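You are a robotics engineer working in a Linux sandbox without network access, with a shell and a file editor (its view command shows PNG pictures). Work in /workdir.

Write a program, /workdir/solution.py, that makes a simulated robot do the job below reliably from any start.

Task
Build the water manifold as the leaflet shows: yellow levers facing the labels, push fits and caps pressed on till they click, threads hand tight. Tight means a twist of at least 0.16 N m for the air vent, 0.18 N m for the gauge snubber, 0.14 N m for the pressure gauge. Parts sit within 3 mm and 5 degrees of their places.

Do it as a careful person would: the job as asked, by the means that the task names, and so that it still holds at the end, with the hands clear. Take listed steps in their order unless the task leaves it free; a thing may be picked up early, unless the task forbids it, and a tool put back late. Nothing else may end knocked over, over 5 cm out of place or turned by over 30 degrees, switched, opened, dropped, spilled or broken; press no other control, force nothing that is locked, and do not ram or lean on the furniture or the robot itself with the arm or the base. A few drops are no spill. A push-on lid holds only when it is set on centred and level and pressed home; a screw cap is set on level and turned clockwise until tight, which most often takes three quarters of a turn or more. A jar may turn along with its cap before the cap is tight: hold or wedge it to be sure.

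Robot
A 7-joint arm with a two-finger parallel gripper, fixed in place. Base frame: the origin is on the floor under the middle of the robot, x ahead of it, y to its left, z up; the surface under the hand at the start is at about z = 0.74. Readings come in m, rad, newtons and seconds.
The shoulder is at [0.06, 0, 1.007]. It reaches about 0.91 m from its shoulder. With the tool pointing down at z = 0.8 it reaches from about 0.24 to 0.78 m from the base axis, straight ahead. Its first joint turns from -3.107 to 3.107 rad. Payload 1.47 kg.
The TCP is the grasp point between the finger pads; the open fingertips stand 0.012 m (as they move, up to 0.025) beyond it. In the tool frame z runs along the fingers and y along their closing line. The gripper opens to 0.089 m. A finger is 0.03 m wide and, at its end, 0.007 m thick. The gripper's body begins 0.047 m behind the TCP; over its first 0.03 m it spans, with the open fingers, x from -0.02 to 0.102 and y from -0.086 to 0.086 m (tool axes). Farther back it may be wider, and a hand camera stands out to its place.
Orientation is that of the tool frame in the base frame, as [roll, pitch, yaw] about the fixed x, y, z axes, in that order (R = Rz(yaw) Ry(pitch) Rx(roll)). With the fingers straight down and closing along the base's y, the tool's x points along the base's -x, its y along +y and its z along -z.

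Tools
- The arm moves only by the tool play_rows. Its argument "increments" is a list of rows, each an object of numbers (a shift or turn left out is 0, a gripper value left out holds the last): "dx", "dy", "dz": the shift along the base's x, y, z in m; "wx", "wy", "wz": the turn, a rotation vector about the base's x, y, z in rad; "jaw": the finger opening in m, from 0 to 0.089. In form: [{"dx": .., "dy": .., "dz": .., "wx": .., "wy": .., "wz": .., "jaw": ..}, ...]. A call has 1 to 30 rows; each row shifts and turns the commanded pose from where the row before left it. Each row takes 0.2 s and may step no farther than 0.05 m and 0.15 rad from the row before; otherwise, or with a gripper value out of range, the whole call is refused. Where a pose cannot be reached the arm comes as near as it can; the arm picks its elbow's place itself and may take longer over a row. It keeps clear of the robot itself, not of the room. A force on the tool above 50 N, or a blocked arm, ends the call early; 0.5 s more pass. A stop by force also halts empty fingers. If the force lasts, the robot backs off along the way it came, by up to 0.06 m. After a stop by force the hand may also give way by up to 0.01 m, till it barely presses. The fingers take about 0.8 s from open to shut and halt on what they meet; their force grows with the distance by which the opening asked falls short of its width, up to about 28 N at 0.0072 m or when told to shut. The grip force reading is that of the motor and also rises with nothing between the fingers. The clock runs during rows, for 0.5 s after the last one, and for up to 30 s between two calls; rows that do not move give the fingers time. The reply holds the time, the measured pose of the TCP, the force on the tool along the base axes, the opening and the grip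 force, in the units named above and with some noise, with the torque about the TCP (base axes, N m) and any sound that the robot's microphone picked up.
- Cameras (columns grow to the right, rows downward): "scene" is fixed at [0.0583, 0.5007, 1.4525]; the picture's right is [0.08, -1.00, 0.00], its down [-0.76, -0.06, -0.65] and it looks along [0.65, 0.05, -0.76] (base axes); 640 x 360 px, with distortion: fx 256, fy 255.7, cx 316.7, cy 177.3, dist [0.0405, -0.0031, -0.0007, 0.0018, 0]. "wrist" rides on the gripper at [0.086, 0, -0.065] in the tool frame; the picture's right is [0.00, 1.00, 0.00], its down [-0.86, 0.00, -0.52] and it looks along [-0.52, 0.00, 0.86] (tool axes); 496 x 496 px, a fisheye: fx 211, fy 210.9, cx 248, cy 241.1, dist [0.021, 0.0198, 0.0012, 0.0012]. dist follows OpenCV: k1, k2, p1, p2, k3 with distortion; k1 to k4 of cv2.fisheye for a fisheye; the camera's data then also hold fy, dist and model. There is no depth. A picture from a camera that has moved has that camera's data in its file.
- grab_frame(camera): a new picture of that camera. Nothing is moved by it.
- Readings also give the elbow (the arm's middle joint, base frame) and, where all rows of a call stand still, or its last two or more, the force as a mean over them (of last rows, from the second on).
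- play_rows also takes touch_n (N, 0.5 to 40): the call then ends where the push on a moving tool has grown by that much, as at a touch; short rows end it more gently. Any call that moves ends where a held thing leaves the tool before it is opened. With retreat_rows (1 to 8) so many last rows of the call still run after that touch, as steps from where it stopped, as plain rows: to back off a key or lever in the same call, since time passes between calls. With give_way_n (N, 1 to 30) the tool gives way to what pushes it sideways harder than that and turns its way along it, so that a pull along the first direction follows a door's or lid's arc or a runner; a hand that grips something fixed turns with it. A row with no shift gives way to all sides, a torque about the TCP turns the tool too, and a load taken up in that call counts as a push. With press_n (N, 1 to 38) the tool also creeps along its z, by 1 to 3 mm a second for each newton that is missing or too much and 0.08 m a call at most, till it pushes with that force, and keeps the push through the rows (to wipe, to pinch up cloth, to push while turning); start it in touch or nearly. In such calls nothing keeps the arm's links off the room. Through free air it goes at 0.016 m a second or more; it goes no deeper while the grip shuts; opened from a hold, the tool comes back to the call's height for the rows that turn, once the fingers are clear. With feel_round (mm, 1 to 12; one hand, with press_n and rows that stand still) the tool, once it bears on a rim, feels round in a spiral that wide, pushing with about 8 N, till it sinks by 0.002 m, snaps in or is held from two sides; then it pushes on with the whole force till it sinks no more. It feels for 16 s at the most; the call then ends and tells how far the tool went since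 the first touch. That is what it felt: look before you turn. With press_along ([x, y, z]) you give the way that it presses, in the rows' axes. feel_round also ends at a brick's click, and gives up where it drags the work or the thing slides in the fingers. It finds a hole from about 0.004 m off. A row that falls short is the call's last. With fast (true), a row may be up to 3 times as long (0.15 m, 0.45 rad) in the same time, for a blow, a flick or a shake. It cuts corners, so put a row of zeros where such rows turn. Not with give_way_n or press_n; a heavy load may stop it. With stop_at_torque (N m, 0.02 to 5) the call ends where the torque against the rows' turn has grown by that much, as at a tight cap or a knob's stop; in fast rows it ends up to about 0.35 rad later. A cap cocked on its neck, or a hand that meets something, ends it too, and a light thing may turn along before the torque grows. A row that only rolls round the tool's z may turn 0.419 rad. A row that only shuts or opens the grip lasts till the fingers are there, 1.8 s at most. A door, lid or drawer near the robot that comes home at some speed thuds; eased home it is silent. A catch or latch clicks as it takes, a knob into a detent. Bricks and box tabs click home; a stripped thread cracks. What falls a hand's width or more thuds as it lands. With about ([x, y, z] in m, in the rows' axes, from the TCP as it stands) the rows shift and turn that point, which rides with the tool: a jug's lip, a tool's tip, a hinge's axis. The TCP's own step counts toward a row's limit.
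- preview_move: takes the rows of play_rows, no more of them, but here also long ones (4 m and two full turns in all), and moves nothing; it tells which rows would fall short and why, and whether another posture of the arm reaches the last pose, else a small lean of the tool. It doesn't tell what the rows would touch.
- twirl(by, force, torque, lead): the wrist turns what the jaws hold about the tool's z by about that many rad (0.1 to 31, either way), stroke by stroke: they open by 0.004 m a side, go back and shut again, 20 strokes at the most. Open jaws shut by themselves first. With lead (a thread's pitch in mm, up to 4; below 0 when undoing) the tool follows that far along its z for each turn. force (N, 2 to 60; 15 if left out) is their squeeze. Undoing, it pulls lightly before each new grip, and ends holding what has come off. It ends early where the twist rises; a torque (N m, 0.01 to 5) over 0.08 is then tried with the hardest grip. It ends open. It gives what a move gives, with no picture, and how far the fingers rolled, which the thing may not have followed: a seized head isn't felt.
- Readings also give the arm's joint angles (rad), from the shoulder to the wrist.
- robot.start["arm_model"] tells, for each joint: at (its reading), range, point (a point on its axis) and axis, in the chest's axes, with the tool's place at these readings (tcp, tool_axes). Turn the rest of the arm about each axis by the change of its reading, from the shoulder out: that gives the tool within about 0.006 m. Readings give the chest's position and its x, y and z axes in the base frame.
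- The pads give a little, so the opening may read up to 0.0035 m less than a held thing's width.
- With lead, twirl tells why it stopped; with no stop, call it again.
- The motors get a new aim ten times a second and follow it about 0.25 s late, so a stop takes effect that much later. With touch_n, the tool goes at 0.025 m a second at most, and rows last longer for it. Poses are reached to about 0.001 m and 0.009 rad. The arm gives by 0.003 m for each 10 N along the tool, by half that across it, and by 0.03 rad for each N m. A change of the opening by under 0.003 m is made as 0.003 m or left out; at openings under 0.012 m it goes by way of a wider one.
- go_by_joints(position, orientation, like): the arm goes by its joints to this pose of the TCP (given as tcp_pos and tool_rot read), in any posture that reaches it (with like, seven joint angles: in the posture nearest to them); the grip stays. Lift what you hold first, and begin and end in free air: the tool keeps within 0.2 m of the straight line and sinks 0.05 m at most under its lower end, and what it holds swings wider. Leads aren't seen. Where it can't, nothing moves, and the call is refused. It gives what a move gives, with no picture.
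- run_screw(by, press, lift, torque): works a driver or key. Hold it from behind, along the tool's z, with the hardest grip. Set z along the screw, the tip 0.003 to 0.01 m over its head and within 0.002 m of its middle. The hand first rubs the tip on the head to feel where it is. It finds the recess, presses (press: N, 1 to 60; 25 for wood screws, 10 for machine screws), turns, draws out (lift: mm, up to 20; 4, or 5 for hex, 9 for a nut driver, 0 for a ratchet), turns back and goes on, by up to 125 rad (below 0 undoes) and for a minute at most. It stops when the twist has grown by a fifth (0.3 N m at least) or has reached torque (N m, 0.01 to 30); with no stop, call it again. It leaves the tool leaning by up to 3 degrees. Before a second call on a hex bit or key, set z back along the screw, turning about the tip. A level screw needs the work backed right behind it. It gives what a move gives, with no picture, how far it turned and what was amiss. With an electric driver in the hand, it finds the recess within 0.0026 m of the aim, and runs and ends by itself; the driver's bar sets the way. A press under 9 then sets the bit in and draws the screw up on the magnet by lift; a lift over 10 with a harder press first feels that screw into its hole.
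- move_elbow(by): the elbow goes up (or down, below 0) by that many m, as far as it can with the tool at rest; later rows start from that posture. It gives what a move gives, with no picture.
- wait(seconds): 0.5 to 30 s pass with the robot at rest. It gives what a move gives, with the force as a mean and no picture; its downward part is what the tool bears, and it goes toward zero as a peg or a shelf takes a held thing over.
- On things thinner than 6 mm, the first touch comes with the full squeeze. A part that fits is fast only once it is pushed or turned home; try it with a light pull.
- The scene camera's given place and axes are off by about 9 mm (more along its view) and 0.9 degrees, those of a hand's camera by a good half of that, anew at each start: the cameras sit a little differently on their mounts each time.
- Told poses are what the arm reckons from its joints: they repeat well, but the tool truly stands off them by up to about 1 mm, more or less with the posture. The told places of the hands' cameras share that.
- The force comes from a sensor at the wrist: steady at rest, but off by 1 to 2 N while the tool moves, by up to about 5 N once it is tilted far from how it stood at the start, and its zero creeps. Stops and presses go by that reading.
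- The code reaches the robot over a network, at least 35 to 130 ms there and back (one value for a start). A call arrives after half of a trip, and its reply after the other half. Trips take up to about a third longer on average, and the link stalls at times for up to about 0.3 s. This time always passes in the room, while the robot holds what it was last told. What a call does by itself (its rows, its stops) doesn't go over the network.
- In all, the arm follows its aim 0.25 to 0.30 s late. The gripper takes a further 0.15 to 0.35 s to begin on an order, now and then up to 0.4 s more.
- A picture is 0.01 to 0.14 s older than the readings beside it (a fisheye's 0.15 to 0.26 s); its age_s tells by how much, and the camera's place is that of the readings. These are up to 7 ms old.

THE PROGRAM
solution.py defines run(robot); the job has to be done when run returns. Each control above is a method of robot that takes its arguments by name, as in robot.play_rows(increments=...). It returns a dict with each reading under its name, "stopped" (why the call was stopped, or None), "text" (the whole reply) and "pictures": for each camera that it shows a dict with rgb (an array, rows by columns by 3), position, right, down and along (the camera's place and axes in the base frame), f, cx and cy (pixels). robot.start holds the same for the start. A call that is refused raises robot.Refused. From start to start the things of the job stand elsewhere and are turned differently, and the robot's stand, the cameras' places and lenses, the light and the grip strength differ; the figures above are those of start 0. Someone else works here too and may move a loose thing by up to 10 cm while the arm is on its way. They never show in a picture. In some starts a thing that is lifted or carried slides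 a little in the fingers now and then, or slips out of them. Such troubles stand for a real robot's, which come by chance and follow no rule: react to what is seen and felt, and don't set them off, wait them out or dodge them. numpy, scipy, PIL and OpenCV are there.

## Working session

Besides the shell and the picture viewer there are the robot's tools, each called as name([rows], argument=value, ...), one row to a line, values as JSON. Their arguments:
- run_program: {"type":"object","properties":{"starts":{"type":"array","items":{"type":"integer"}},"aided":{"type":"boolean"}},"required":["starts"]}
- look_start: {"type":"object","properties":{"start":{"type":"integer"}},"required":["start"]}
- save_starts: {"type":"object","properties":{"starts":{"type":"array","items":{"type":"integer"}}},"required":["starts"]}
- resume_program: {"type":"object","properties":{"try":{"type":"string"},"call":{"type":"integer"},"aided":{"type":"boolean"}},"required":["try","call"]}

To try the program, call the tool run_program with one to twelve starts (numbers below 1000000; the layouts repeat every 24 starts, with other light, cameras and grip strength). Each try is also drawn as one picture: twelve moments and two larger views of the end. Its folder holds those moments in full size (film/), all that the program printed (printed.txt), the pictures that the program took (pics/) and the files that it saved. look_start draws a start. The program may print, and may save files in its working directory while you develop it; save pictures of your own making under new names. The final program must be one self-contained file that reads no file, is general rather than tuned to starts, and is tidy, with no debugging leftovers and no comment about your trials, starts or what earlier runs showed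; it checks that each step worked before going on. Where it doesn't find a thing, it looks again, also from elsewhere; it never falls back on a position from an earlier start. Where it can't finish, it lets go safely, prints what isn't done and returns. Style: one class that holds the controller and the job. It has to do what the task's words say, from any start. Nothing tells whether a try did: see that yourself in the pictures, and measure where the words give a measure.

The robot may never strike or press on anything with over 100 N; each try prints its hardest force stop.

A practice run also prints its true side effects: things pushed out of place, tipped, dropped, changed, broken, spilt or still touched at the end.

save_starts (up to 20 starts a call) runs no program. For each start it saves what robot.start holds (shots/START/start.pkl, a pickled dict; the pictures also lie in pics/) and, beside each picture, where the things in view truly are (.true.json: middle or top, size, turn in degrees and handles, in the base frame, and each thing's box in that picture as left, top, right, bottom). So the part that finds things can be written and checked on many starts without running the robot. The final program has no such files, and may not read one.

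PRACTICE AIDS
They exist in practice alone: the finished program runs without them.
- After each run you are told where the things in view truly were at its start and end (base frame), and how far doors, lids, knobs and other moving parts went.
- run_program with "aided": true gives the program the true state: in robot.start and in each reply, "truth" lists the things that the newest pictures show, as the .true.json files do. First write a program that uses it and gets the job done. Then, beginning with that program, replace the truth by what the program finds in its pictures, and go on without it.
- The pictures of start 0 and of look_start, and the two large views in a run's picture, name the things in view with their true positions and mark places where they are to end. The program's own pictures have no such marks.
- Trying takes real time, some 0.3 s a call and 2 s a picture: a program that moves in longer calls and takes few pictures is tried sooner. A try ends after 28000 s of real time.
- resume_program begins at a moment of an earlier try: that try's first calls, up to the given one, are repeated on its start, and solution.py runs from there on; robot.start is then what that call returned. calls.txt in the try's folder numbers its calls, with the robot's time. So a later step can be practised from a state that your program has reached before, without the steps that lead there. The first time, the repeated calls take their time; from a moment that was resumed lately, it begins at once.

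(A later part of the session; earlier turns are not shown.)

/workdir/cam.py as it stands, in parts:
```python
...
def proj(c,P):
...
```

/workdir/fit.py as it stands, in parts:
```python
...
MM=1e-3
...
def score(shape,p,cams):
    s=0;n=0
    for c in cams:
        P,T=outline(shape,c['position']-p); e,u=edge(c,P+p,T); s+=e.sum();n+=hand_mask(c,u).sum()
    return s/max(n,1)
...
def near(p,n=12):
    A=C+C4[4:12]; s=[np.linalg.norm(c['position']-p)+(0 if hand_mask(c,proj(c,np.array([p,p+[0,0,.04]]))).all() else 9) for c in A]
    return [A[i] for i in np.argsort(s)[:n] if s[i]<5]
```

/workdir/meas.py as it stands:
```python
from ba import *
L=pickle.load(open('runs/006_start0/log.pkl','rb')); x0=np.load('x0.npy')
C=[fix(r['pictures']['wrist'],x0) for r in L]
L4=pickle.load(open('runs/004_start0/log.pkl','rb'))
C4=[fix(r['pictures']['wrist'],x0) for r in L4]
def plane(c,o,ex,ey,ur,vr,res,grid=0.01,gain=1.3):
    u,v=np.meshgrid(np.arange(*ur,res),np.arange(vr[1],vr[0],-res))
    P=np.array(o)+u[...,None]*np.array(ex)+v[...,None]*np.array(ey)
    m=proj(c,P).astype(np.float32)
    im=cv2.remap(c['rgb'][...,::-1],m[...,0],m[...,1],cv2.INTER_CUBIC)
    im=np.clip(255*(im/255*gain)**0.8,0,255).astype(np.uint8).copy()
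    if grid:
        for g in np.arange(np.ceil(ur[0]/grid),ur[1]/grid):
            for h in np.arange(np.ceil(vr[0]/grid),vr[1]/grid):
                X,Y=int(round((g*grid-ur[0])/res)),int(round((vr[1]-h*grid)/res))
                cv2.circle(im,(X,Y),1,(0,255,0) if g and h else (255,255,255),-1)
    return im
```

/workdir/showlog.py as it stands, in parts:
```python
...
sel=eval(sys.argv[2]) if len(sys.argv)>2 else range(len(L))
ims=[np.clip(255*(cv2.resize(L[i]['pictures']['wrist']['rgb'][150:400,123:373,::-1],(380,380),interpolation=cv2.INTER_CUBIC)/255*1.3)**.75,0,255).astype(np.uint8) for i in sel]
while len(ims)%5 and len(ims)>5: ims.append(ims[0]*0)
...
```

```bash
cd /workdir; cat > t1.py <<'E'
import pickle,numpy as np,cv2
from cam import *
ims=[]
for k in range(12):
    s=pickle.load(open(f'shots/{k}/start.pkl','rb'))
    c=s['pictures']['scene']
    X,Y=np.meshgrid(np.arange(-0.1,1.1,0.003),np.arange(1.0,-0.4,-0.003))
    m=proj(c,np.dstack([X,Y,np.full_like(X,0.78)])).astype(np.float32)
    im=cv2.remap(c['rgb'][...,::-1],m[...,0],m[...,1],cv2.INTER_LINEAR)
    im=np.clip(255*(im/255*1.3)**.8,0,255).astype(np.uint8).copy()
    for r in (0.7,0.8): cv2.circle(im,(int(0.16/0.003),int(1/0.003)),int(r/0.003),(0,255,0),1)
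    cv2.putText(im,str(k),(5,20),0,0.7,(0,255,255),2)
    ims.append(im)
cv2.imwrite('v/a.png',np.vstack([np.hstack(ims[i:i+4]) for i in (0,4,8)]))
E
python3 t1.py
```

```text
(no output)
```

View /workdir/v/a.png

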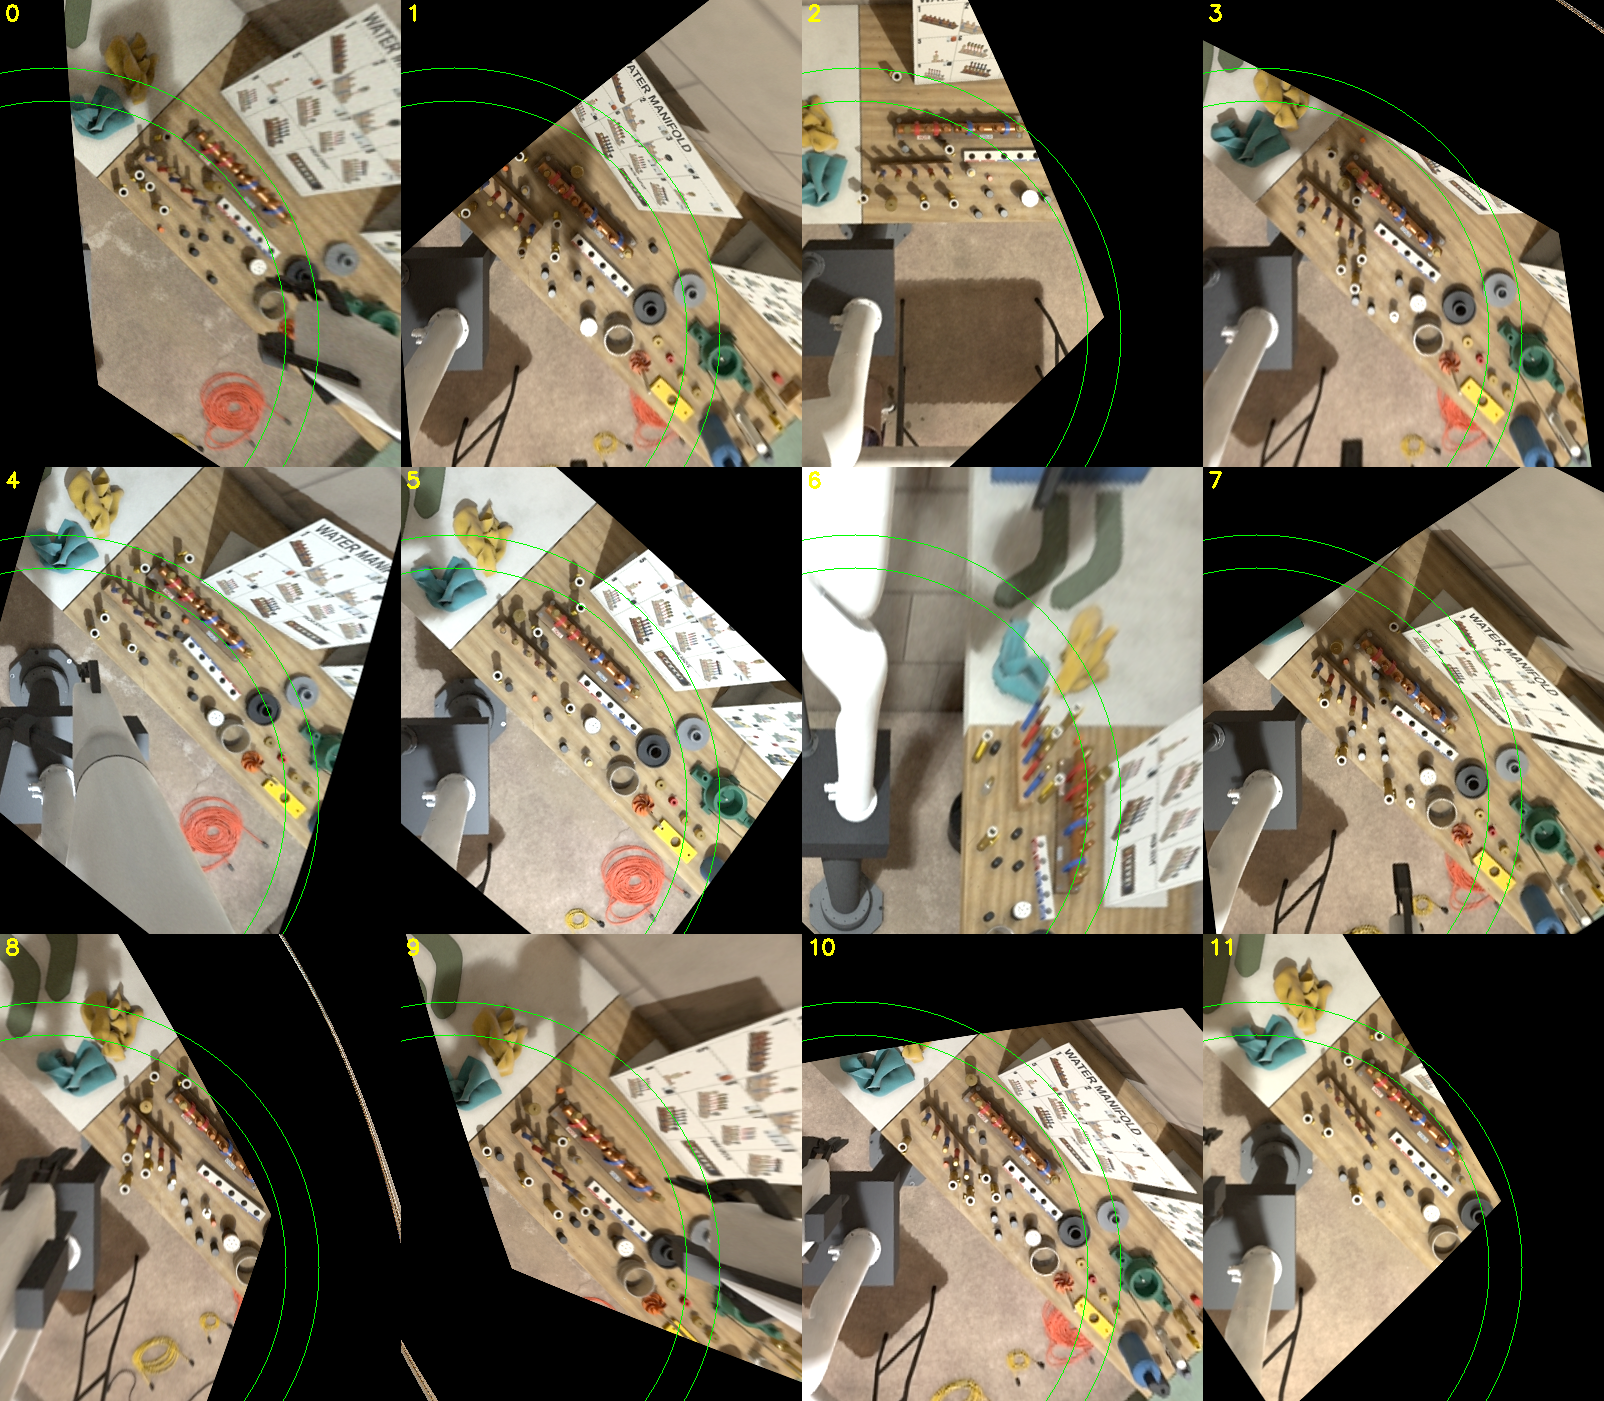

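```bash
cd /workdir; cat > base2.py <<'E'
import numpy as np, pickle
from scipy.spatial.transform import Rotation as Rot
np.set_printoptions(suppress=True,linewidth=200)
D=np.radians; UP=np.array([0,0,1.])
def pose(r): return np.array(r['tcp_pos']), Rot.from_euler('xyz', r['tool_rot']).as_matrix()
def Rz(a): return Rot.from_euler('z',a).as_matrix()
def hand(psi,th=0.): return Rz(psi)@Rot.from_euler('y',-th).as_matrix()@np.diag([1.,-1,-1])
def tip(gap): return np.interp(gap,[0,.012,.025,.04,.06,.089],[.0245,.0253,.0254,.0243,.0212,.0123])
SKIP=('t','mean force','stops so far','tcp_pos','tool_rot','ft_force','wrist_torque','finger_gap','gripper_force','joint angles','elbow','chest position','chest axes',"joints allow a turn about the tool's z of")
class E:
    def __init__(s,robot):
        s.robot=robot; s.r=robot.start; s.p,s.R=pose(s.r); s.log=[]; s.off=np.zeros(3); s.quiet=False
    def extra(s): return [l[:150] for l in s.r['text'].split('\n') if l.split(':')[0] not in SKIP]
    def st(s,tag=''):
        r=s.r; p,R=pose(r); b=p+R@s.off
        print(tag,r['t'],'base',np.round((b-[0,0,.74])*1e3,1),'e',np.round((p-s.p)*1e3,1),'F',r['ft_force'],'T',r['wrist_torque'],r['finger_gap'],r['gripper_force'],s.extra())
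    def play(s,poses,jaw=None,**k):
        for i in range(0,len(poses),30):
            rows=[];p,R=s.p,s.R;p0=p
            for q,Q in poses[i:i+30]:
                d=np.round(q-p,4); w=np.round(Rot.from_matrix(Q@R.T).as_rotvec(),4)
                p=p+d;R=Rot.from_rotvec(w).as_matrix()@R
                rows.append(dict(zip(('dx','dy','dz','wx','wy','wz'),map(float,np.r_[d,w]))))
            if jaw is not None: rows[0]['jaw']=float(jaw)
            s.r=s.robot.play_rows(increments=rows,**k); s.p,s.R=p,R
            m,M=pose(s.r)
            if s.r['stopped'] and 'touch_n' in k and "row's line" in s.r['text']:
                u=(p-p0)/np.linalg.norm(p-p0); s.p=p0+u*(u@(m-p0))
            elif s.r['stopped'] or 'press_n' in k or 'short' in s.r['text']: s.p,s.R=m,M
            if s.extra() and not k: s.st('  note')
            if s.r['stopped']: break
    def go(s,p,R=None,step=0.045,**k):
        R=s.R if R is None else R; p=np.array(p,float)
        w=Rot.from_matrix(R@s.R.T).as_rotvec(); n=int(max(np.linalg.norm(p-s.p)/step,np.linalg.norm(w)/0.14))+1
        s.play([(s.p+(p-s.p)*t,Rot.from_rotvec(w*t).as_matrix()@s.R) for t in np.arange(1,n+1)/n],**k)
    def jaw(s,j): s.r=s.robot.play_rows(increments=[{'jaw':j}])
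    def over(s,p,R,safe=1.0,**k):
        s.go([*s.p[:2],max(safe,s.p[2])]); s.go([*p[:2],safe],R,**k)
    def pick(s,xy,z0,dia,low,psi,th,safe=0.92,open=0.014,lift=True):
        R=hand(psi,th); t=tip(dia); fw=np.array([np.cos(psi),np.sin(psi),0]); b=np.array([*xy,z0])
        p=b+UP*(low+t*np.cos(th)+0.0145*abs(np.sin(th)))-fw*(t-0.012)*np.sin(th)
        s.over(p,R,safe,jaw=dia+open); s.go(p+UP*0.02); s.go(p,step=0.005); s.jaw(0)
        m,M=pose(s.r); s.off=M.T@(b-m); s.off[1]=0; s.th=th; s.st('grip')
        if lift: s.go([*p[:2],safe])
    def put(s,xy,z,psi,**k):
        R=hand(psi,s.th); s.go(np.array([*xy,z])-R@s.off,R,**k)
    def settle(s,b):
        for i in range(3):
            m,M=pose(s.r); e=(np.array(b)-(m+M@s.off)[:2])
            if np.linalg.norm(e)<0.0005: break
            s.go(s.p+[*e,0])
    def turn(s,xy,a,dz=0.,**k):
        c=np.array([*xy,0]); n=int(abs(a)/0.13)+1
        s.play([(c+Rz(a*t)@(s.p-c)+UP*dz*t,Rz(a*t)@s.R) for t in np.arange(1,n+1)/n],**k)
    def thread(s,xy,dia,tq,n=20,arc=D(90),dz=-0.0004):
        for i in range(n):
            T=[]
            for j in range(3):
                s.turn(xy,-arc/3,dz/3); T.append(s.r['wrist_torque'][2])
                if T[-1]>tq: break
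            s.st('turn %d %s'%(i,T))
            if T[-1]>tq: break
            s.jaw(dia+0.01); s.turn(xy,arc); s.jaw(0)
    def pic(s,cam='wrist'):
        s.r=s.robot.wait(seconds=0.5); r=s.robot.grab_frame(camera=cam); s.log.append({**s.r,**r}); return r
    def save(s): pickle.dump(s.log,open('log.pkl','wb'))
COLD=np.array([0.7418,0.3258]);HOT=np.array([0.5085,0.5597]);U=(COLD-HOT)/np.linalg.norm(COLD-HOT);N=D(44.93)
E
cat base2.py > solution.py; cat >> solution.py <<'E'
def run(robot):
    b=E(robot)
    b.go([0.5,0.3,1.08],hand(D(100))); b.go([0.5,0.3,1.05],hand(D(44)))
    b.pick((0.533,0.3177),0.74,0.0285,0.004,D(-10),D(25))
    mid=D(25)
    b.put(COLD,0.87,mid+D(45)); b.put(COLD,0.815,mid+D(45)); b.settle(COLD); b.st('hover')
    b.put(COLD,0.79,mid+D(45),step=0.002,touch_n=5); b.st('touch')
    b.thread(COLD,0.0285,0.24)
    b.jaw(0.045); b.go(b.p+UP*0.06); b.pic()
    b.pick((0.6687,0.1709),0.74,0.05,0.012,D(10),D(25))
    b.put(COLD,0.89,mid+D(45)); b.pic(); b.put(COLD,0.845,mid+D(45)); b.settle(COLD); b.st('hover')
    b.put(COLD,0.81,mid+D(45),step=0.002,touch_n=5); b.st('touch')
    b.thread(COLD,0.05,0.22)
    b.jaw(0.065); b.go(b.p+UP*0.06); b.pic()
    b.pick((0.5401,0.4177),0.74,0.037,0.025,D(44),D(25),safe=0.95); mid=D(60)
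    b.put(HOT,0.89,mid+D(45)); b.pic(); b.put(HOT,0.815,mid+D(45)); b.settle(HOT); b.st('hover')
    b.put(HOT,0.79,mid+D(45),step=0.002,touch_n=5); b.st('touch')
    b.thread(HOT,0.037,0.22)
    b.jaw(0.055); b.go(b.p+UP*0.06); b.pic()
    b.save()
E
```

```text
(no output)
```

run_program(starts=[0], aided=true)

```text
start 0: the program ran to its end; ended at 476 s after 264 calls; force stops 0; side effects: none; picture: runs/011_start0/film.png
truly, at the start (base frame, m): label bar middle [0.657, 0.283, 0.747], turned -45.0 degrees; push-fit valve middle [0.297, 0.456, 0.77], turned -46.0 degrees; red riser middle [0.374, 0.474, 0.799], turned -42.0 degrees; test cap middle [0.459, 0.269, 0.75], turned 43.0 degrees; push-fit valve middle [0.327, 0.422, 0.77], turned -53.0 degrees; red riser middle [0.445, 0.41, 0.799], turned -42.0 degrees; test cap middle [0.488, 0.21, 0.75], turned 125.0 degrees; push-fit valve middle [0.377, 0.354, 0.77], turned 97.0 degrees; blue riser middle [0.338, 0.507, 0.799], turned -42.0 degrees; test cap middle [0.545, 0.122, 0.75], turned -48.0 degrees; push-fit valve middle [0.254, 0.413, 0.77], turned 166.0 degrees; blue riser middle [0.48, 0.378, 0.799], turned -42.0 degrees; test cap middle [0.518, 0.256, 0.75], turned 143.0 degrees; push-fit valve middle [0.379, 0.569, 0.77], turned -97.0 degrees; blue riser middle [0.409, 0.442, 0.799], turned -42.0 degrees; test cap middle [0.598, 0.249, 0.75], turned -119.0 degrees
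truly, at the end (base frame, m): label bar middle [0.657, 0.283, 0.747], turned -45.0 degrees; push-fit valve middle [0.297, 0.456, 0.77], turned -46.0 degrees; red riser middle [0.374, 0.474, 0.799], turned -42.0 degrees; test cap middle [0.459, 0.269, 0.75], turned 43.0 degrees; push-fit valve middle [0.327, 0.422, 0.77], turned -53.0 degrees; red riser middle [0.445, 0.41, 0.799], turned -42.0 degrees; test cap middle [0.488, 0.21, 0.75], turned 125.0 degrees; push-fit valve middle [0.377, 0.354, 0.77], turned 97.0 degrees; blue riser middle [0.338, 0.507, 0.799], turned -42.0 degrees; test cap middle [0.545, 0.122, 0.75], turned -48.0 degrees; push-fit valve middle [0.254, 0.413, 0.77], turned 166.0 degrees; blue riser middle [0.48, 0.378, 0.799], turned -43.0 degrees; test cap middle [0.518, 0.256, 0.75], turned 143.0 degrees; push-fit valve middle [0.379, 0.569, 0.77], turned -97.0 degrees; blue riser middle [0.409, 0.442, 0.799], turned -42.0 degrees; test cap middle [0.598, 0.249, 0.75], turned -119.0 degrees
1, -0.02, 0.05] 0.0496 27.6 []
turn 10 [0.04, 0.03, 0.08] 300.6 base [741.2 326.5  90.8] e [-0.5  0.7  0.9] F [-3.9, 0.2, 1.2] T [0.07, -0.01, 0.08] 0.0496 27.9 []
turn 11 [0.07, 0.06, 0.07] 311.5 base [741.  326.8  89.9] e [-0.7  0.9  0.3] F [-4.1, 1.3, 0.5] T [0.08, 0.05, 0.07] 0.0496 27.8 []
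turn 12 [0.05, 0.11, 0.81] 323.1 base [742.3 326.3  89.9] e [0.4 0.3 0.6] F [-1.8, 0.8, 0.4] T [0.05, -0.1, 0.81] 0.0492 26.3 []
grip 334.7 base [540.1 417.7   0. ] e [-0.   0.2  0.6] F [-0.8, -0.3, 0.5] T [0.02, 0.0, 0.0] 0.0372 27.7 []
hover 340.6 base [508.5 559.3  75.3] e [-0.2 -0.4  0.3] F [-0.7, 0.3, -0.5] T [-0.11, -0.12, -0.05] 0.0372 28.1 []
touch 342.9 base [507.9 559.9  62.6] e [-0.7  0.2  0. ] F [-1.2, 0.0, 0.7] T [-0.02, -0.05, 0.01] 0.0372 27.3 ["stopped in row 8: the force on the tool changed by as much as was asked; the commanded pose now lies on the row's line, as far along as the tool got"]
turn 0 [0.0, 0.07, 0.05] 347.6 base [508.1 560.4  62.3] e [-0.6  0.6 -0. ] F [-4.2, 1.8, -0.8] T [0.02, 0.03, 0.05] 0.0372 28.4 []
turn 1 [0.01, 0.03, 0.03] 359.1 base [506.7 559.6  62.4] e [-1.8 -0.   0.4] F [-5.0, -2.9, 0.9] T [0.07, -0.12, 0.03] 0.0372 28.2 []
turn 2 [0.01, 0.01, 0.03] 370.1 base [506.5 559.8  62.4] e [-1.9  0.2  0.7] F [-4.7, -3.1, 0.9] T [0.1, 0.12, 0.03] 0.0372 27.9 []
turn 3 [0.03, 0.07, 0.03] 381.4 base [507.1 559.9  61.9] e [-1.3  0.1  0.5] F [-5.1, -3.3, 0.5] T [0.02, 0.0, 0.03] 0.0372 28.2 []
turn 4 [0.02, 0.06, 0.04] 392.9 base [506.9 559.8  61.4] e [-1.6 -0.   0.3] F [-4.8, -3.5, 0.7] T [0.01, 0.01, 0.04] 0.0372 28.1 []
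turn 5 [0.05, 0.03, 0.03] 404.8 base [506.6 559.9  61.3] e [-1.8  0.1  0.5] F [-5.0, -3.9, 0.7] T [0.06, -0.05, 0.03] 0.0372 27.8 []
turn 6 [0.05, -0.03, 0.02] 416.9 base [508.  560.   60.5] e [-0.6  0.4 -0. ] F [-1.5, 0.2, 0.3] T [0.05, -0.03, 0.02] 0.0372 27.6 []
turn 7 [-0.01, 0.05, 0.0] 428.0 base [507.8 560.3  60.5] e [-0.6  0.4  0.3] F [-2.1, -0.3, 0.4] T [0.02, 0.03, 0.0] 0.0372 26.9 []
turn 8 [0.02, 0.01, 0.06] 439.1 base [507.5 560.1  59.9] e [-1.   0.3 -0. ] F [-4.6, -1.8, 0.4] T [-0.01, -0.05, 0.06] 0.0372 27.2 []
turn 9 [0.01, -0.03, 0.0] 450.2 base [508.  560.1  59.4] e [-0.5  0.4 -0.2] F [-1.7, 0.3, 0.1] T [0.0, -0.07, 0.0] 0.0372 27.6 []
turn 10 [0.01, -0.03, 0.02] 461.1 base [507.3 559.8  59.7] e [-1.2  0.2  0.4] F [-3.2, -1.8, 0.7] T [0.0, -0.03, 0.02] 0.0372 27.7 []
turn 11 [-0.05, -0.01, 0.25] 471.9 base [507.7 560.2  59.3] e [-0.6  0.4  0.3] F [-0.7, -0.7, 0.5] T [0.06, 0.04, 0.25] 0.0372 27.9 []
```

```bash
cd /workdir; cut -c1-200 runs/011_start0/printed.txt | head -32; cat showlog.py; python3 showlog.py runs/011_start0; tail -2 runs/011_start0/calls.txt
```

```text
grip 13.8 base [533.  317.6  -0. ] e [ 0.  -0.2 -0. ] F [0.5, -0.5, 0.3] T [0.05, 0.03, 0.03] 0.0288 28.0 []
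hover 19.1 base [741.9 325.7  74.5] e [ 0.2 -0.  -0.5] F [0.5, 0.1, -0.8] T [-0.03, 0.07, 0.04] 0.0288 27.8 []
touch 21.3 base [741.5 326.8  65.2] e [-0.2  1.   0. ] F [-0.5, 1.3, -1.4] T [-0.01, 0.05, 0.01] 0.0288 27.9 ["stopped in row 8: the force on the tool changed by as much as was asked; the commanded po
turn 0 [0.02, 0.0, 0.03] 26.1 base [742.  325.6  67. ] e [ 0.1 -0.1  2.1] F [0.0, 0.5, 0.1] T [0.11, 0.03, 0.03] 0.0288 27.5 []
turn 1 [0.09, 0.08, 0.06] 36.5 base [740.5 327.   66.2] e [-1.1  1.2  1.6] F [-3.9, 1.5, 0.2] T [0.04, 0.08, 0.06] 0.0288 27.3 []
turn 2 [0.08, 0.02, 0.03] 49.6 base [741.7 326.5  65.4] e [-0.2  0.7  1.1] F [-2.7, 0.0, 0.3] T [0.09, 0.01, 0.03] 0.0288 27.7 []
turn 3 [0.04, 0.04, 0.04] 60.7 base [741.5 326.6  65. ] e [-0.3  0.9  1. ] F [-0.8, 0.6, 0.2] T [0.11, 0.03, 0.04] 0.0284 27.8 []
turn 4 [0.03, 0.04, 0.0] 72.2 base [741.1 326.7  64.5] e [-0.5  0.9  0.8] F [-2.8, 0.4, 0.2] T [0.05, -0.01, 0.0] 0.0284 27.8 []
turn 5 [0.07, 0.04, 0.05] 82.7 base [740.7 326.8  64.8] e [-1.1  1.   1.4] F [-3.7, 0.9, 0.2] T [0.04, 0.08, 0.05] 0.0284 27.9 []
turn 6 [0.06, 0.03, 0.02] 93.8 base [740.2 327.2  64.8] e [-1.5  1.5  1.7] F [-4.5, -0.8, 1.7] T [0.19, 0.18, 0.02] 0.0284 28.0 []
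turn 7 [0.05, 0.02, 0.01] 106.3 base [741.1 326.7  64.2] e [-0.6  0.9  1.4] F [-2.7, 0.3, 0.5] T [0.06, 0.0, 0.01] 0.0284 27.6 []
turn 8 [0.06, 0.05, 0.04] 116.7 base [740.8 327.   64.6] e [-1.   1.2  2.1] F [-2.9, 1.9, 0.1] T [-0.08, 0.2, 0.04] 0.0284 27.6 []
turn 9 [0.04, 0.06, 0.06] 127.5 base [741.  326.6  64.1] e [-0.7  0.8  1.9] F [-3.8, 1.0, 0.3] T [0.03, 0.07, 0.06] 0.0284 28.1 []
turn 10 [0.03, 0.0, 0.0] 139.3 base [741.3 326.7  64.1] e [-0.6  1.   2.2] F [-1.6, -0.5, 0.2] T [0.08, 0.02, 0.0] 0.0284 27.6 []
turn 11 [0.03, 0.01, 0.04] 151.9 base [741.3 326.7  63.9] e [-0.4  1.   2.3] F [-1.4, 0.2, 1.6] T [0.02, 0.03, 0.04] 0.0284 27.7 []
turn 12 [0.04, 0.09, 0.47] 162.3 base [741.9 326.5  63.4] e [-0.   0.8  2.1] F [-1.2, -1.1, 0.5] T [-0.04, 0.05, 0.47] 0.0288 27.8 []
grip 173.5 base [668.7 171.    0. ] e [-0.1 -0.   1.6] F [-0.3, -0.2, 0.2] T [0.03, -0.03, 0.01] 0.05 27.3 []
hover 179.5 base [742.  325.6 107. ] e [ 0.3 -0.2  2. ] F [-0.5, 0.0, -0.1] T [-0.06, -0.04, -0.03] 0.0496 26.9 []
touch 182.1 base [741.8 327.3  93.2] e [0.1 1.4 0. ] F [-0.5, 1.9, 0.8] T [0.09, 0.0, -0.01] 0.0496 27.3 ["stopped in row 11: the force on the tool changed by as much as was asked; the commanded pose 
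turn 0 [0.0, 0.0, 0.03] 186.9 base [742.4 325.5  93. ] e [ 0.4 -0.   0.1] F [-0.3, 0.2, 0.5] T [0.05, -0.02, 0.03] 0.0496 27.2 []
turn 1 [0.06, 0.06, 0.06] 198.3 base [741.1 326.5  93.1] e [-0.8  0.8  0.5] F [-4.1, 1.0, 0.4] T [0.08, 0.0, 0.06] 0.0492 28.1 []
turn 2 [0.07, 0.06, 0.06] 210.5 base [740.6 326.7  93. ] e [-1.1  1.   0.7] F [-4.5, 0.6, 1.3] T [0.03, 0.02, 0.06] 0.0492 27.6 []
turn 3 [0.05, 0.06, 0.07] 222.2 base [741.2 326.5  93.2] e [-0.7  0.7  1.2] F [-4.1, 0.6, 1.4] T [0.07, 0.01, 0.07] 0.0492 28.3 []
turn 4 [0.05, 0.04, 0.07] 233.6 base [740.6 326.8  92.4] e [-1.1  1.   0.7] F [-4.0, 0.2, 0.7] T [0.0, 0.02, 0.07] 0.0492 26.8 []
turn 5 [0.05, 0.05, 0.07] 244.5 base [741.  326.9  91.8] e [-0.7  1.   0.4] F [-4.4, 1.2, 0.3] T [0.0, -0.03, 0.07] 0.0492 27.4 []
turn 6 [0.03, 0.06, 0.07] 256.0 base [740.6 327.1  91.5] e [-1.2  1.2  0.4] F [-3.6, 0.2, 0.5] T [0.23, 0.15, 0.07] 0.0492 27.5 []
turn 7 [0.04, 0.04, 0.04] 266.9 base [740.3 327.   91.2] e [-1.4  1.2  0.4] F [-4.7, -0.2, 1.2] T [0.01, 0.17, 0.04] 0.0492 27.4 []
turn 8 [0.04, 0.04, 0.05] 278.6 base [740.7 326.8  90.9] e [-1.   1.   0.4] F [-3.7, 1.0, 0.2] T [0.02, -0.01, 0.05] 0.0492 27.1 []
turn 9 [0.03, 0.06, 0.05] 289.7 base [741.  326.7  90.8] e [-0.7  1.   0.6] F [-4.6, 1.2, 0.2] T [0.01, -0.02, 0.05] 0.0496 27.6 []
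turn 10 [0.04, 0.03, 0.08] 300.6 base [741.2 326.5  90.8] e [-0.5  0.7  0.9] F [-3.9, 0.2, 1.2] T [0.07, -0.01, 0.08] 0.0496 27.9 []
turn 11 [0.07, 0.06, 0.07] 311.5 base [741.  326.8  89.9] e [-0.7  0.9  0.3] F [-4.1, 1.3, 0.5] T [0.08, 0.05, 0.07] 0.0496 27.8 []
turn 12 [0.05, 0.11, 0.81] 323.1 base [742.3 326.3  89.9] e [0.4 0.3 0.6] F [-1.8, 0.8, 0.4] T [0.05, -0.1, 0.81] 0.0492 26.3 []
import pickle,sys,cv2,numpy as np
L=pickle.load(open(sys.argv[1]+'/log.pkl','rb'))
sel=eval(sys.argv[2]) if len(sys.argv)>2 else range(len(L))
ims=[np.clip(255*(cv2.resize(L[i]['pictures']['wrist']['rgb'][150:400,123:373,::-1],(380,380),interpolation=cv2.INTER_CUBIC)/255*1.3)**.75,0,255).astype(np.uint8) for i in sel]
while len(ims)%5 and len(ims)>5: ims.append(ims[0]*0)
cv2.imwrite('v/a.png',np.vstack([np.hstack(ims[i:i+5]) for i in range(0,len(ims),5)]))
263 475.8 s wait
264 475.9 s grab_frame
```

View /workdir/v/a.png

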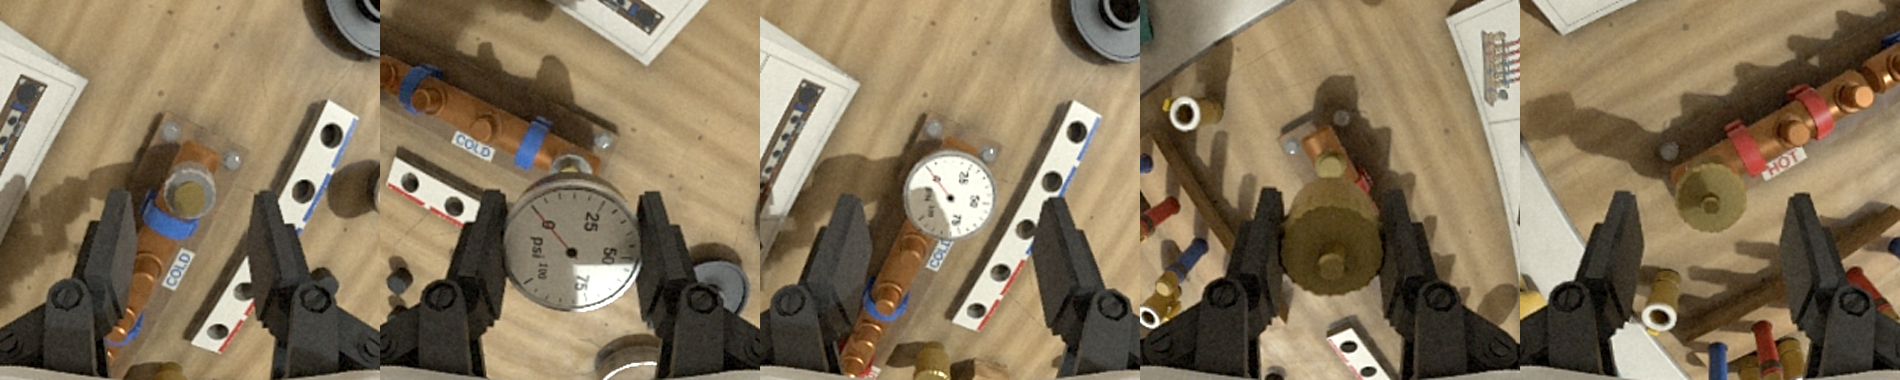

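```bash
cd /workdir; cat > t2.py <<'E'
from fit import *
COLD=np.array([0.7418,0.3258]);HOT=np.array([0.5085,0.5597]);U=(COLD-HOT)/np.linalg.norm(COLD-HOT);M=(COLD+HOT)/2;V=np.array([-U[1],U[0]])
for u in (-165,-103,-53,-3,47,97,165):
    sh=[(11.4,50,57.7),(7.9,57.7,68.3)] if abs(u)>150 else [(10.2,50,57),(7.9,57,76.1)]
    p0=np.r_[M+U*u*MM,.74]; cams=near(p0,10)
    best=max(((score(sh,p0+np.r_[U*a*MM,0],cams),a) for a in range(-6,7)))[1]
    r=minimize(lambda x:-score(sh,p0+np.r_[U*x[0]*MM+V*x[1]*MM,x[2]*MM],cams),[best,0,0],method='Nelder-Mead',options=dict(initial_simplex=np.array([best,0,0])+np.r_[np.zeros((1,3)),np.eye(3)],xatol=.05,fatol=1e-4))
    print(u,np.round(r.x+[u,0,0],1),r.fun)
ims=[]
p=np.array([0.657,0.283,0.754])
for c in near(p,3): ims.append(plane(c,p,np.r_[U,0],np.r_[V,0],(-.14,.14),(-.035,.035),0.0002,grid=0.01))
p=np.r_[M,0.778]
for c in near(p,2): ims.append(plane(c,p,np.r_[U,0],np.r_[V,0],(-.21,.21),(-.055,.05),0.0003,grid=0.01))
w=min(i.shape[1] for i in ims)
cv2.imwrite('v/a.png',np.vstack([i[:,:w] for i in ims]))
E
python3 t2.py
```

```text
-165 [-165.1    0.     0.4] -0.44900084378426536
-103 [-1.03e+02 -1.00e-01  8.00e-01] -0.4964931842892669
-53 [-53.    0.1   0.9] -0.4869524897361288
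-3 [-3.2  0.1  0.4] -0.4868083910296442
47 [46.9  0.1  0.7] -0.48661782897455913
97 [96.9  0.1  0.5] -0.5097579956054688
165 [164.9  -0.    0.2] -0.46910997043524
```

View /workdir/v/a.png

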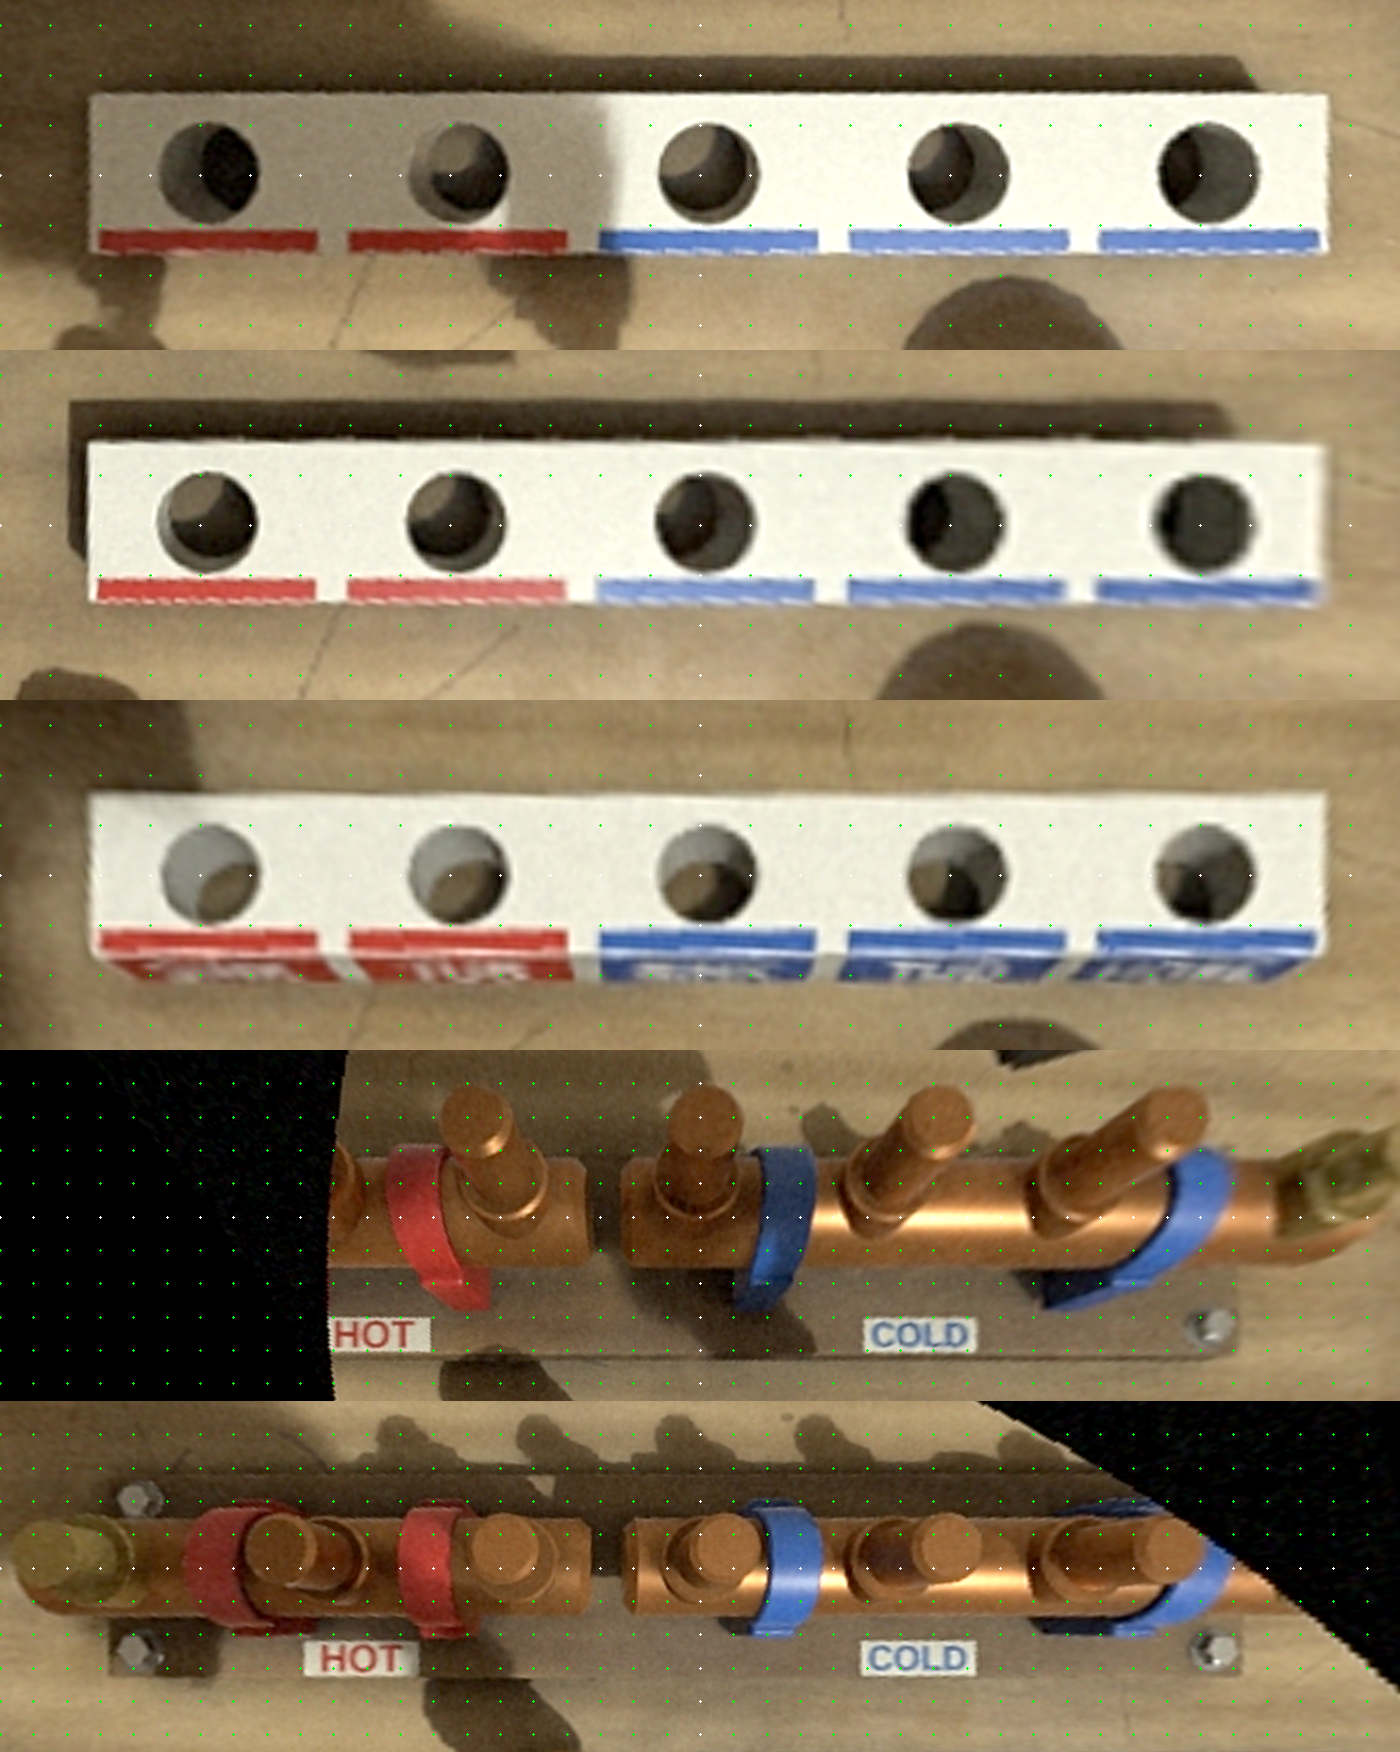

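```bash
cd /workdir; cat >> base2.py <<'E'
MID=(COLD+HOT)/2; STUB=[MID+U*u for u in (-.103,-.053,-.003,.047,.097)]
def stairs(b,n,dz=0.001,top=24):
    for i in range(n):
        b.go(b.p-UP*dz); b.st('  s')
        if b.r['ft_force'][2]>top: break
E
cat base2.py > solution.py; cat >> solution.py <<'E'
def run(robot):
    b=E(robot)
    b.pick((0.3865,0.2818),0.74,0.0165,0.003,D(30),D(25),safe=0.97)
    b.put(HOT,0.93,D(60)); b.pic(); b.put(HOT,0.868,D(60)); b.settle(HOT); b.st('hover'); b.pic()
    stairs(b,25); b.pic()
    b.jaw(0.035); b.go(b.p+UP*0.06); b.pic()
    a=np.array([0.327,0.422])-0.0045*np.array([np.cos(D(-143)),np.sin(D(-143))])
    b.pick(a,0.74,0.027,0.036,D(37),D(25),safe=0.99,open=0.009)
    b.put(STUB[0],0.92,N); b.pic(); b.put(STUB[0],0.82,N); b.settle(STUB[0]); b.st('hover'); b.pic()
    stairs(b,35); b.pic()
    b.jaw(0.037); b.go(b.p+UP*0.06); b.pic()
    b.save()
E
```

```text
(no output)
```

resume_program(try="runs/011_start0", call=264, aided=true)

```text
start 0: the program ran to its end; ended at 565 s after 98 calls; force stops 0; side effects: none; picture: runs/012_start0/film.png
truly, at the start (base frame, m): label bar middle [0.657, 0.283, 0.747], turned -45.0 degrees; push-fit valve middle [0.297, 0.456, 0.77], turned -46.0 degrees; red riser middle [0.374, 0.474, 0.799], turned -42.0 degrees; test cap middle [0.459, 0.269, 0.75], turned 43.0 degrees; push-fit valve middle [0.327, 0.422, 0.77], turned -53.0 degrees; red riser middle [0.445, 0.41, 0.799], turned -42.0 degrees; test cap middle [0.488, 0.21, 0.75], turned 125.0 degrees; push-fit valve middle [0.377, 0.354, 0.77], turned 97.0 degrees; blue riser middle [0.338, 0.507, 0.799], turned -42.0 degrees; test cap middle [0.545, 0.122, 0.75], turned -48.0 degrees; push-fit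 valve middle [0.254, 0.413, 0.77], turned 166.0 degrees; blue riser middle [0.48, 0.378, 0.799], turned -42.0 degrees; test cap middle [0.518, 0.256, 0.75], turned 143.0 degrees; push-fit valve middle [0.379, 0.569, 0.77], turned -97.0 degrees; blue riser middle [0.409, 0.442, 0.799], turned -42.0 degrees; test cap middle [0.598, 0.249, 0.75], turned -119.0 degrees
truly, at the end (base frame, m): label bar middle [0.657, 0.283, 0.747], turned -45.0 degrees; push-fit valve middle [0.297, 0.456, 0.77], turned -46.0 degrees; red riser middle [0.374, 0.474, 0.799], turned -42.0 degrees; test cap middle [0.459, 0.269, 0.75], turned 43.0 degrees; push-fit valve middle [0.548, 0.514, 0.833], turned -51.0 degrees; red riser middle [0.445, 0.41, 0.799], turned -42.0 degrees; test cap middle [0.488, 0.21, 0.75], turned 125.0 degrees; push-fit valve middle [0.377, 0.354, 0.77], turned 97.0 degrees; blue riser middle [0.338, 0.507, 0.799], turned -42.0 degrees; test cap middle [0.545, 0.122, 0.75], turned -48.0 degrees; push-fit valve middle [0.254, 0.413, 0.77], turned 166.0 degrees; blue riser middle [0.48, 0.378, 0.799], turned -43.0 degrees; test cap middle [0.518, 0.256, 0.75], turned 143.0 degrees; push-fit valve middle [0.379, 0.569, 0.77], turned -97.0 degrees; blue riser middle [0.409, 0.442, 0.799], turned -42.0 degrees; test cap middle [0.598, 0.249, 0.75], turned -119.0 degrees
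 [-0.8  0.1  4.3] F [-2.5, -1.7, 6.0] T [-0.01, 0.12, 0.03] 0.0268 27.6 []
  s 543.3 base [551.7 515.9  71.1] e [-0.5  0.3  5.1] F [-2.0, -0.4, 6.9] T [0.03, 0.2, 0.02] 0.0268 28.1 []
  s 544.1 base [551.7 515.8  70.9] e [-0.6  0.1  5.9] F [-1.9, -0.6, 6.8] T [0.07, 0.16, 0.03] 0.0268 27.8 []
  s 544.9 base [551.8 516.2  66.6] e [-0.5  0.7  2.6] F [-1.0, 0.2, 3.2] T [0.05, 0.0, -0.01] 0.0268 27.6 []
  s 545.7 base [551.6 516.   65.7] e [-0.8  0.3  2.7] F [-0.9, 0.9, 3.6] T [0.08, -0.01, 0.01] 0.0268 28.3 []
  s 546.5 base [551.6 516.   65.6] e [-0.8  0.3  3.6] F [-1.4, 0.5, 4.6] T [0.08, 0.0, 0.0] 0.0268 27.6 []
  s 547.3 base [551.6 516.   65.3] e [-0.7  0.5  4.3] F [-1.9, -0.7, 5.9] T [-0.03, 0.07, 0.0] 0.0268 28.3 []
  s 548.1 base [551.6 515.9  65.2] e [-0.8  0.3  5.2] F [-2.0, 0.2, 6.0] T [0.01, 0.04, 0.01] 0.0268 27.7 []
  s 548.9 base [551.5 516.1  65. ] e [-0.8  0.4  6. ] F [-2.4, -0.2, 7.0] T [0.02, 0.06, 0.0] 0.0268 28.3 []
  s 549.6 base [551.6 516.2  64.6] e [-0.7  0.5  6.6] F [-3.0, -1.1, 8.6] T [-0.02, 0.13, 0.03] 0.0268 27.9 []
  s 550.5 base [551.7 516.2  64.5] e [-0.6  0.5  7.5] F [-3.0, -1.0, 9.3] T [-0.05, 0.17, 0.01] 0.0268 27.9 []
  s 551.2 base [552.1 516.3  64.3] e [-0.3  0.5  8.3] F [-3.7, -1.2, 10.4] T [-0.04, 0.11, 0.0] 0.0268 28.6 []
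  s 552.0 base [552.5 516.6  64.2] e [0.  0.7 9.1] F [-3.7, -1.2, 11.2] T [-0.05, 0.13, 0.0] 0.0268 27.9 []
  s 552.8 base [552.8 517.   64.1] e [ 0.3  1.1 10. ] F [-3.7, -1.6, 11.3] T [-0.02, 0.14, 0.04] 0.0268 27.8 []
  s 553.6 base [552.9 517.2  64. ] e [ 0.3  1.2 10.9] F [-3.3, -1.8, 12.4] T [0.01, 0.1, 0.02] 0.0268 27.6 []
  s 554.4 base [553.2 517.2  63.8] e [ 0.4  1.3 11.7] F [-3.3, -1.9, 13.3] T [-0.02, 0.13, 0.03] 0.0268 28.0 []
  s 555.2 base [553.4 517.6  63.6] e [ 0.7  1.6 12.5] F [-3.5, -1.9, 14.4] T [-0.02, 0.08, 0.02] 0.0268 27.8 []
  s 556.0 base [553.6 517.4  63.4] e [ 0.8  1.3 13.3] F [-4.1, -1.4, 15.3] T [0.01, 0.09, 0.01] 0.0268 28.0 []
  s 556.8 base [553.5 517.6  63.3] e [ 0.8  1.3 14.2] F [-4.5, -1.9, 16.6] T [0.01, 0.14, 0.03] 0.0268 28.1 []
  s 557.6 base [553.6 517.6  63.3] e [ 0.9  1.3 15.2] F [-5.1, -2.4, 17.6] T [0.01, 0.13, 0.04] 0.0268 27.2 []
  s 558.4 base [553.7 517.8  63.2] e [ 0.9  1.4 16.1] F [-5.6, -2.9, 19.0] T [0.0, 0.16, 0.04] 0.0268 27.2 []
  s 559.1 base [553.7 517.8  63.1] e [ 0.9  1.4 17. ] F [-5.7, -2.7, 18.8] T [-0.01, 0.11, 0.02] 0.0268 28.0 []
  s 559.9 base [553.9 517.9  63. ] e [ 1.   1.5 17.9] F [-6.4, -3.4, 19.8] T [0.0, 0.08, 0.03] 0.0268 28.1 []
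```

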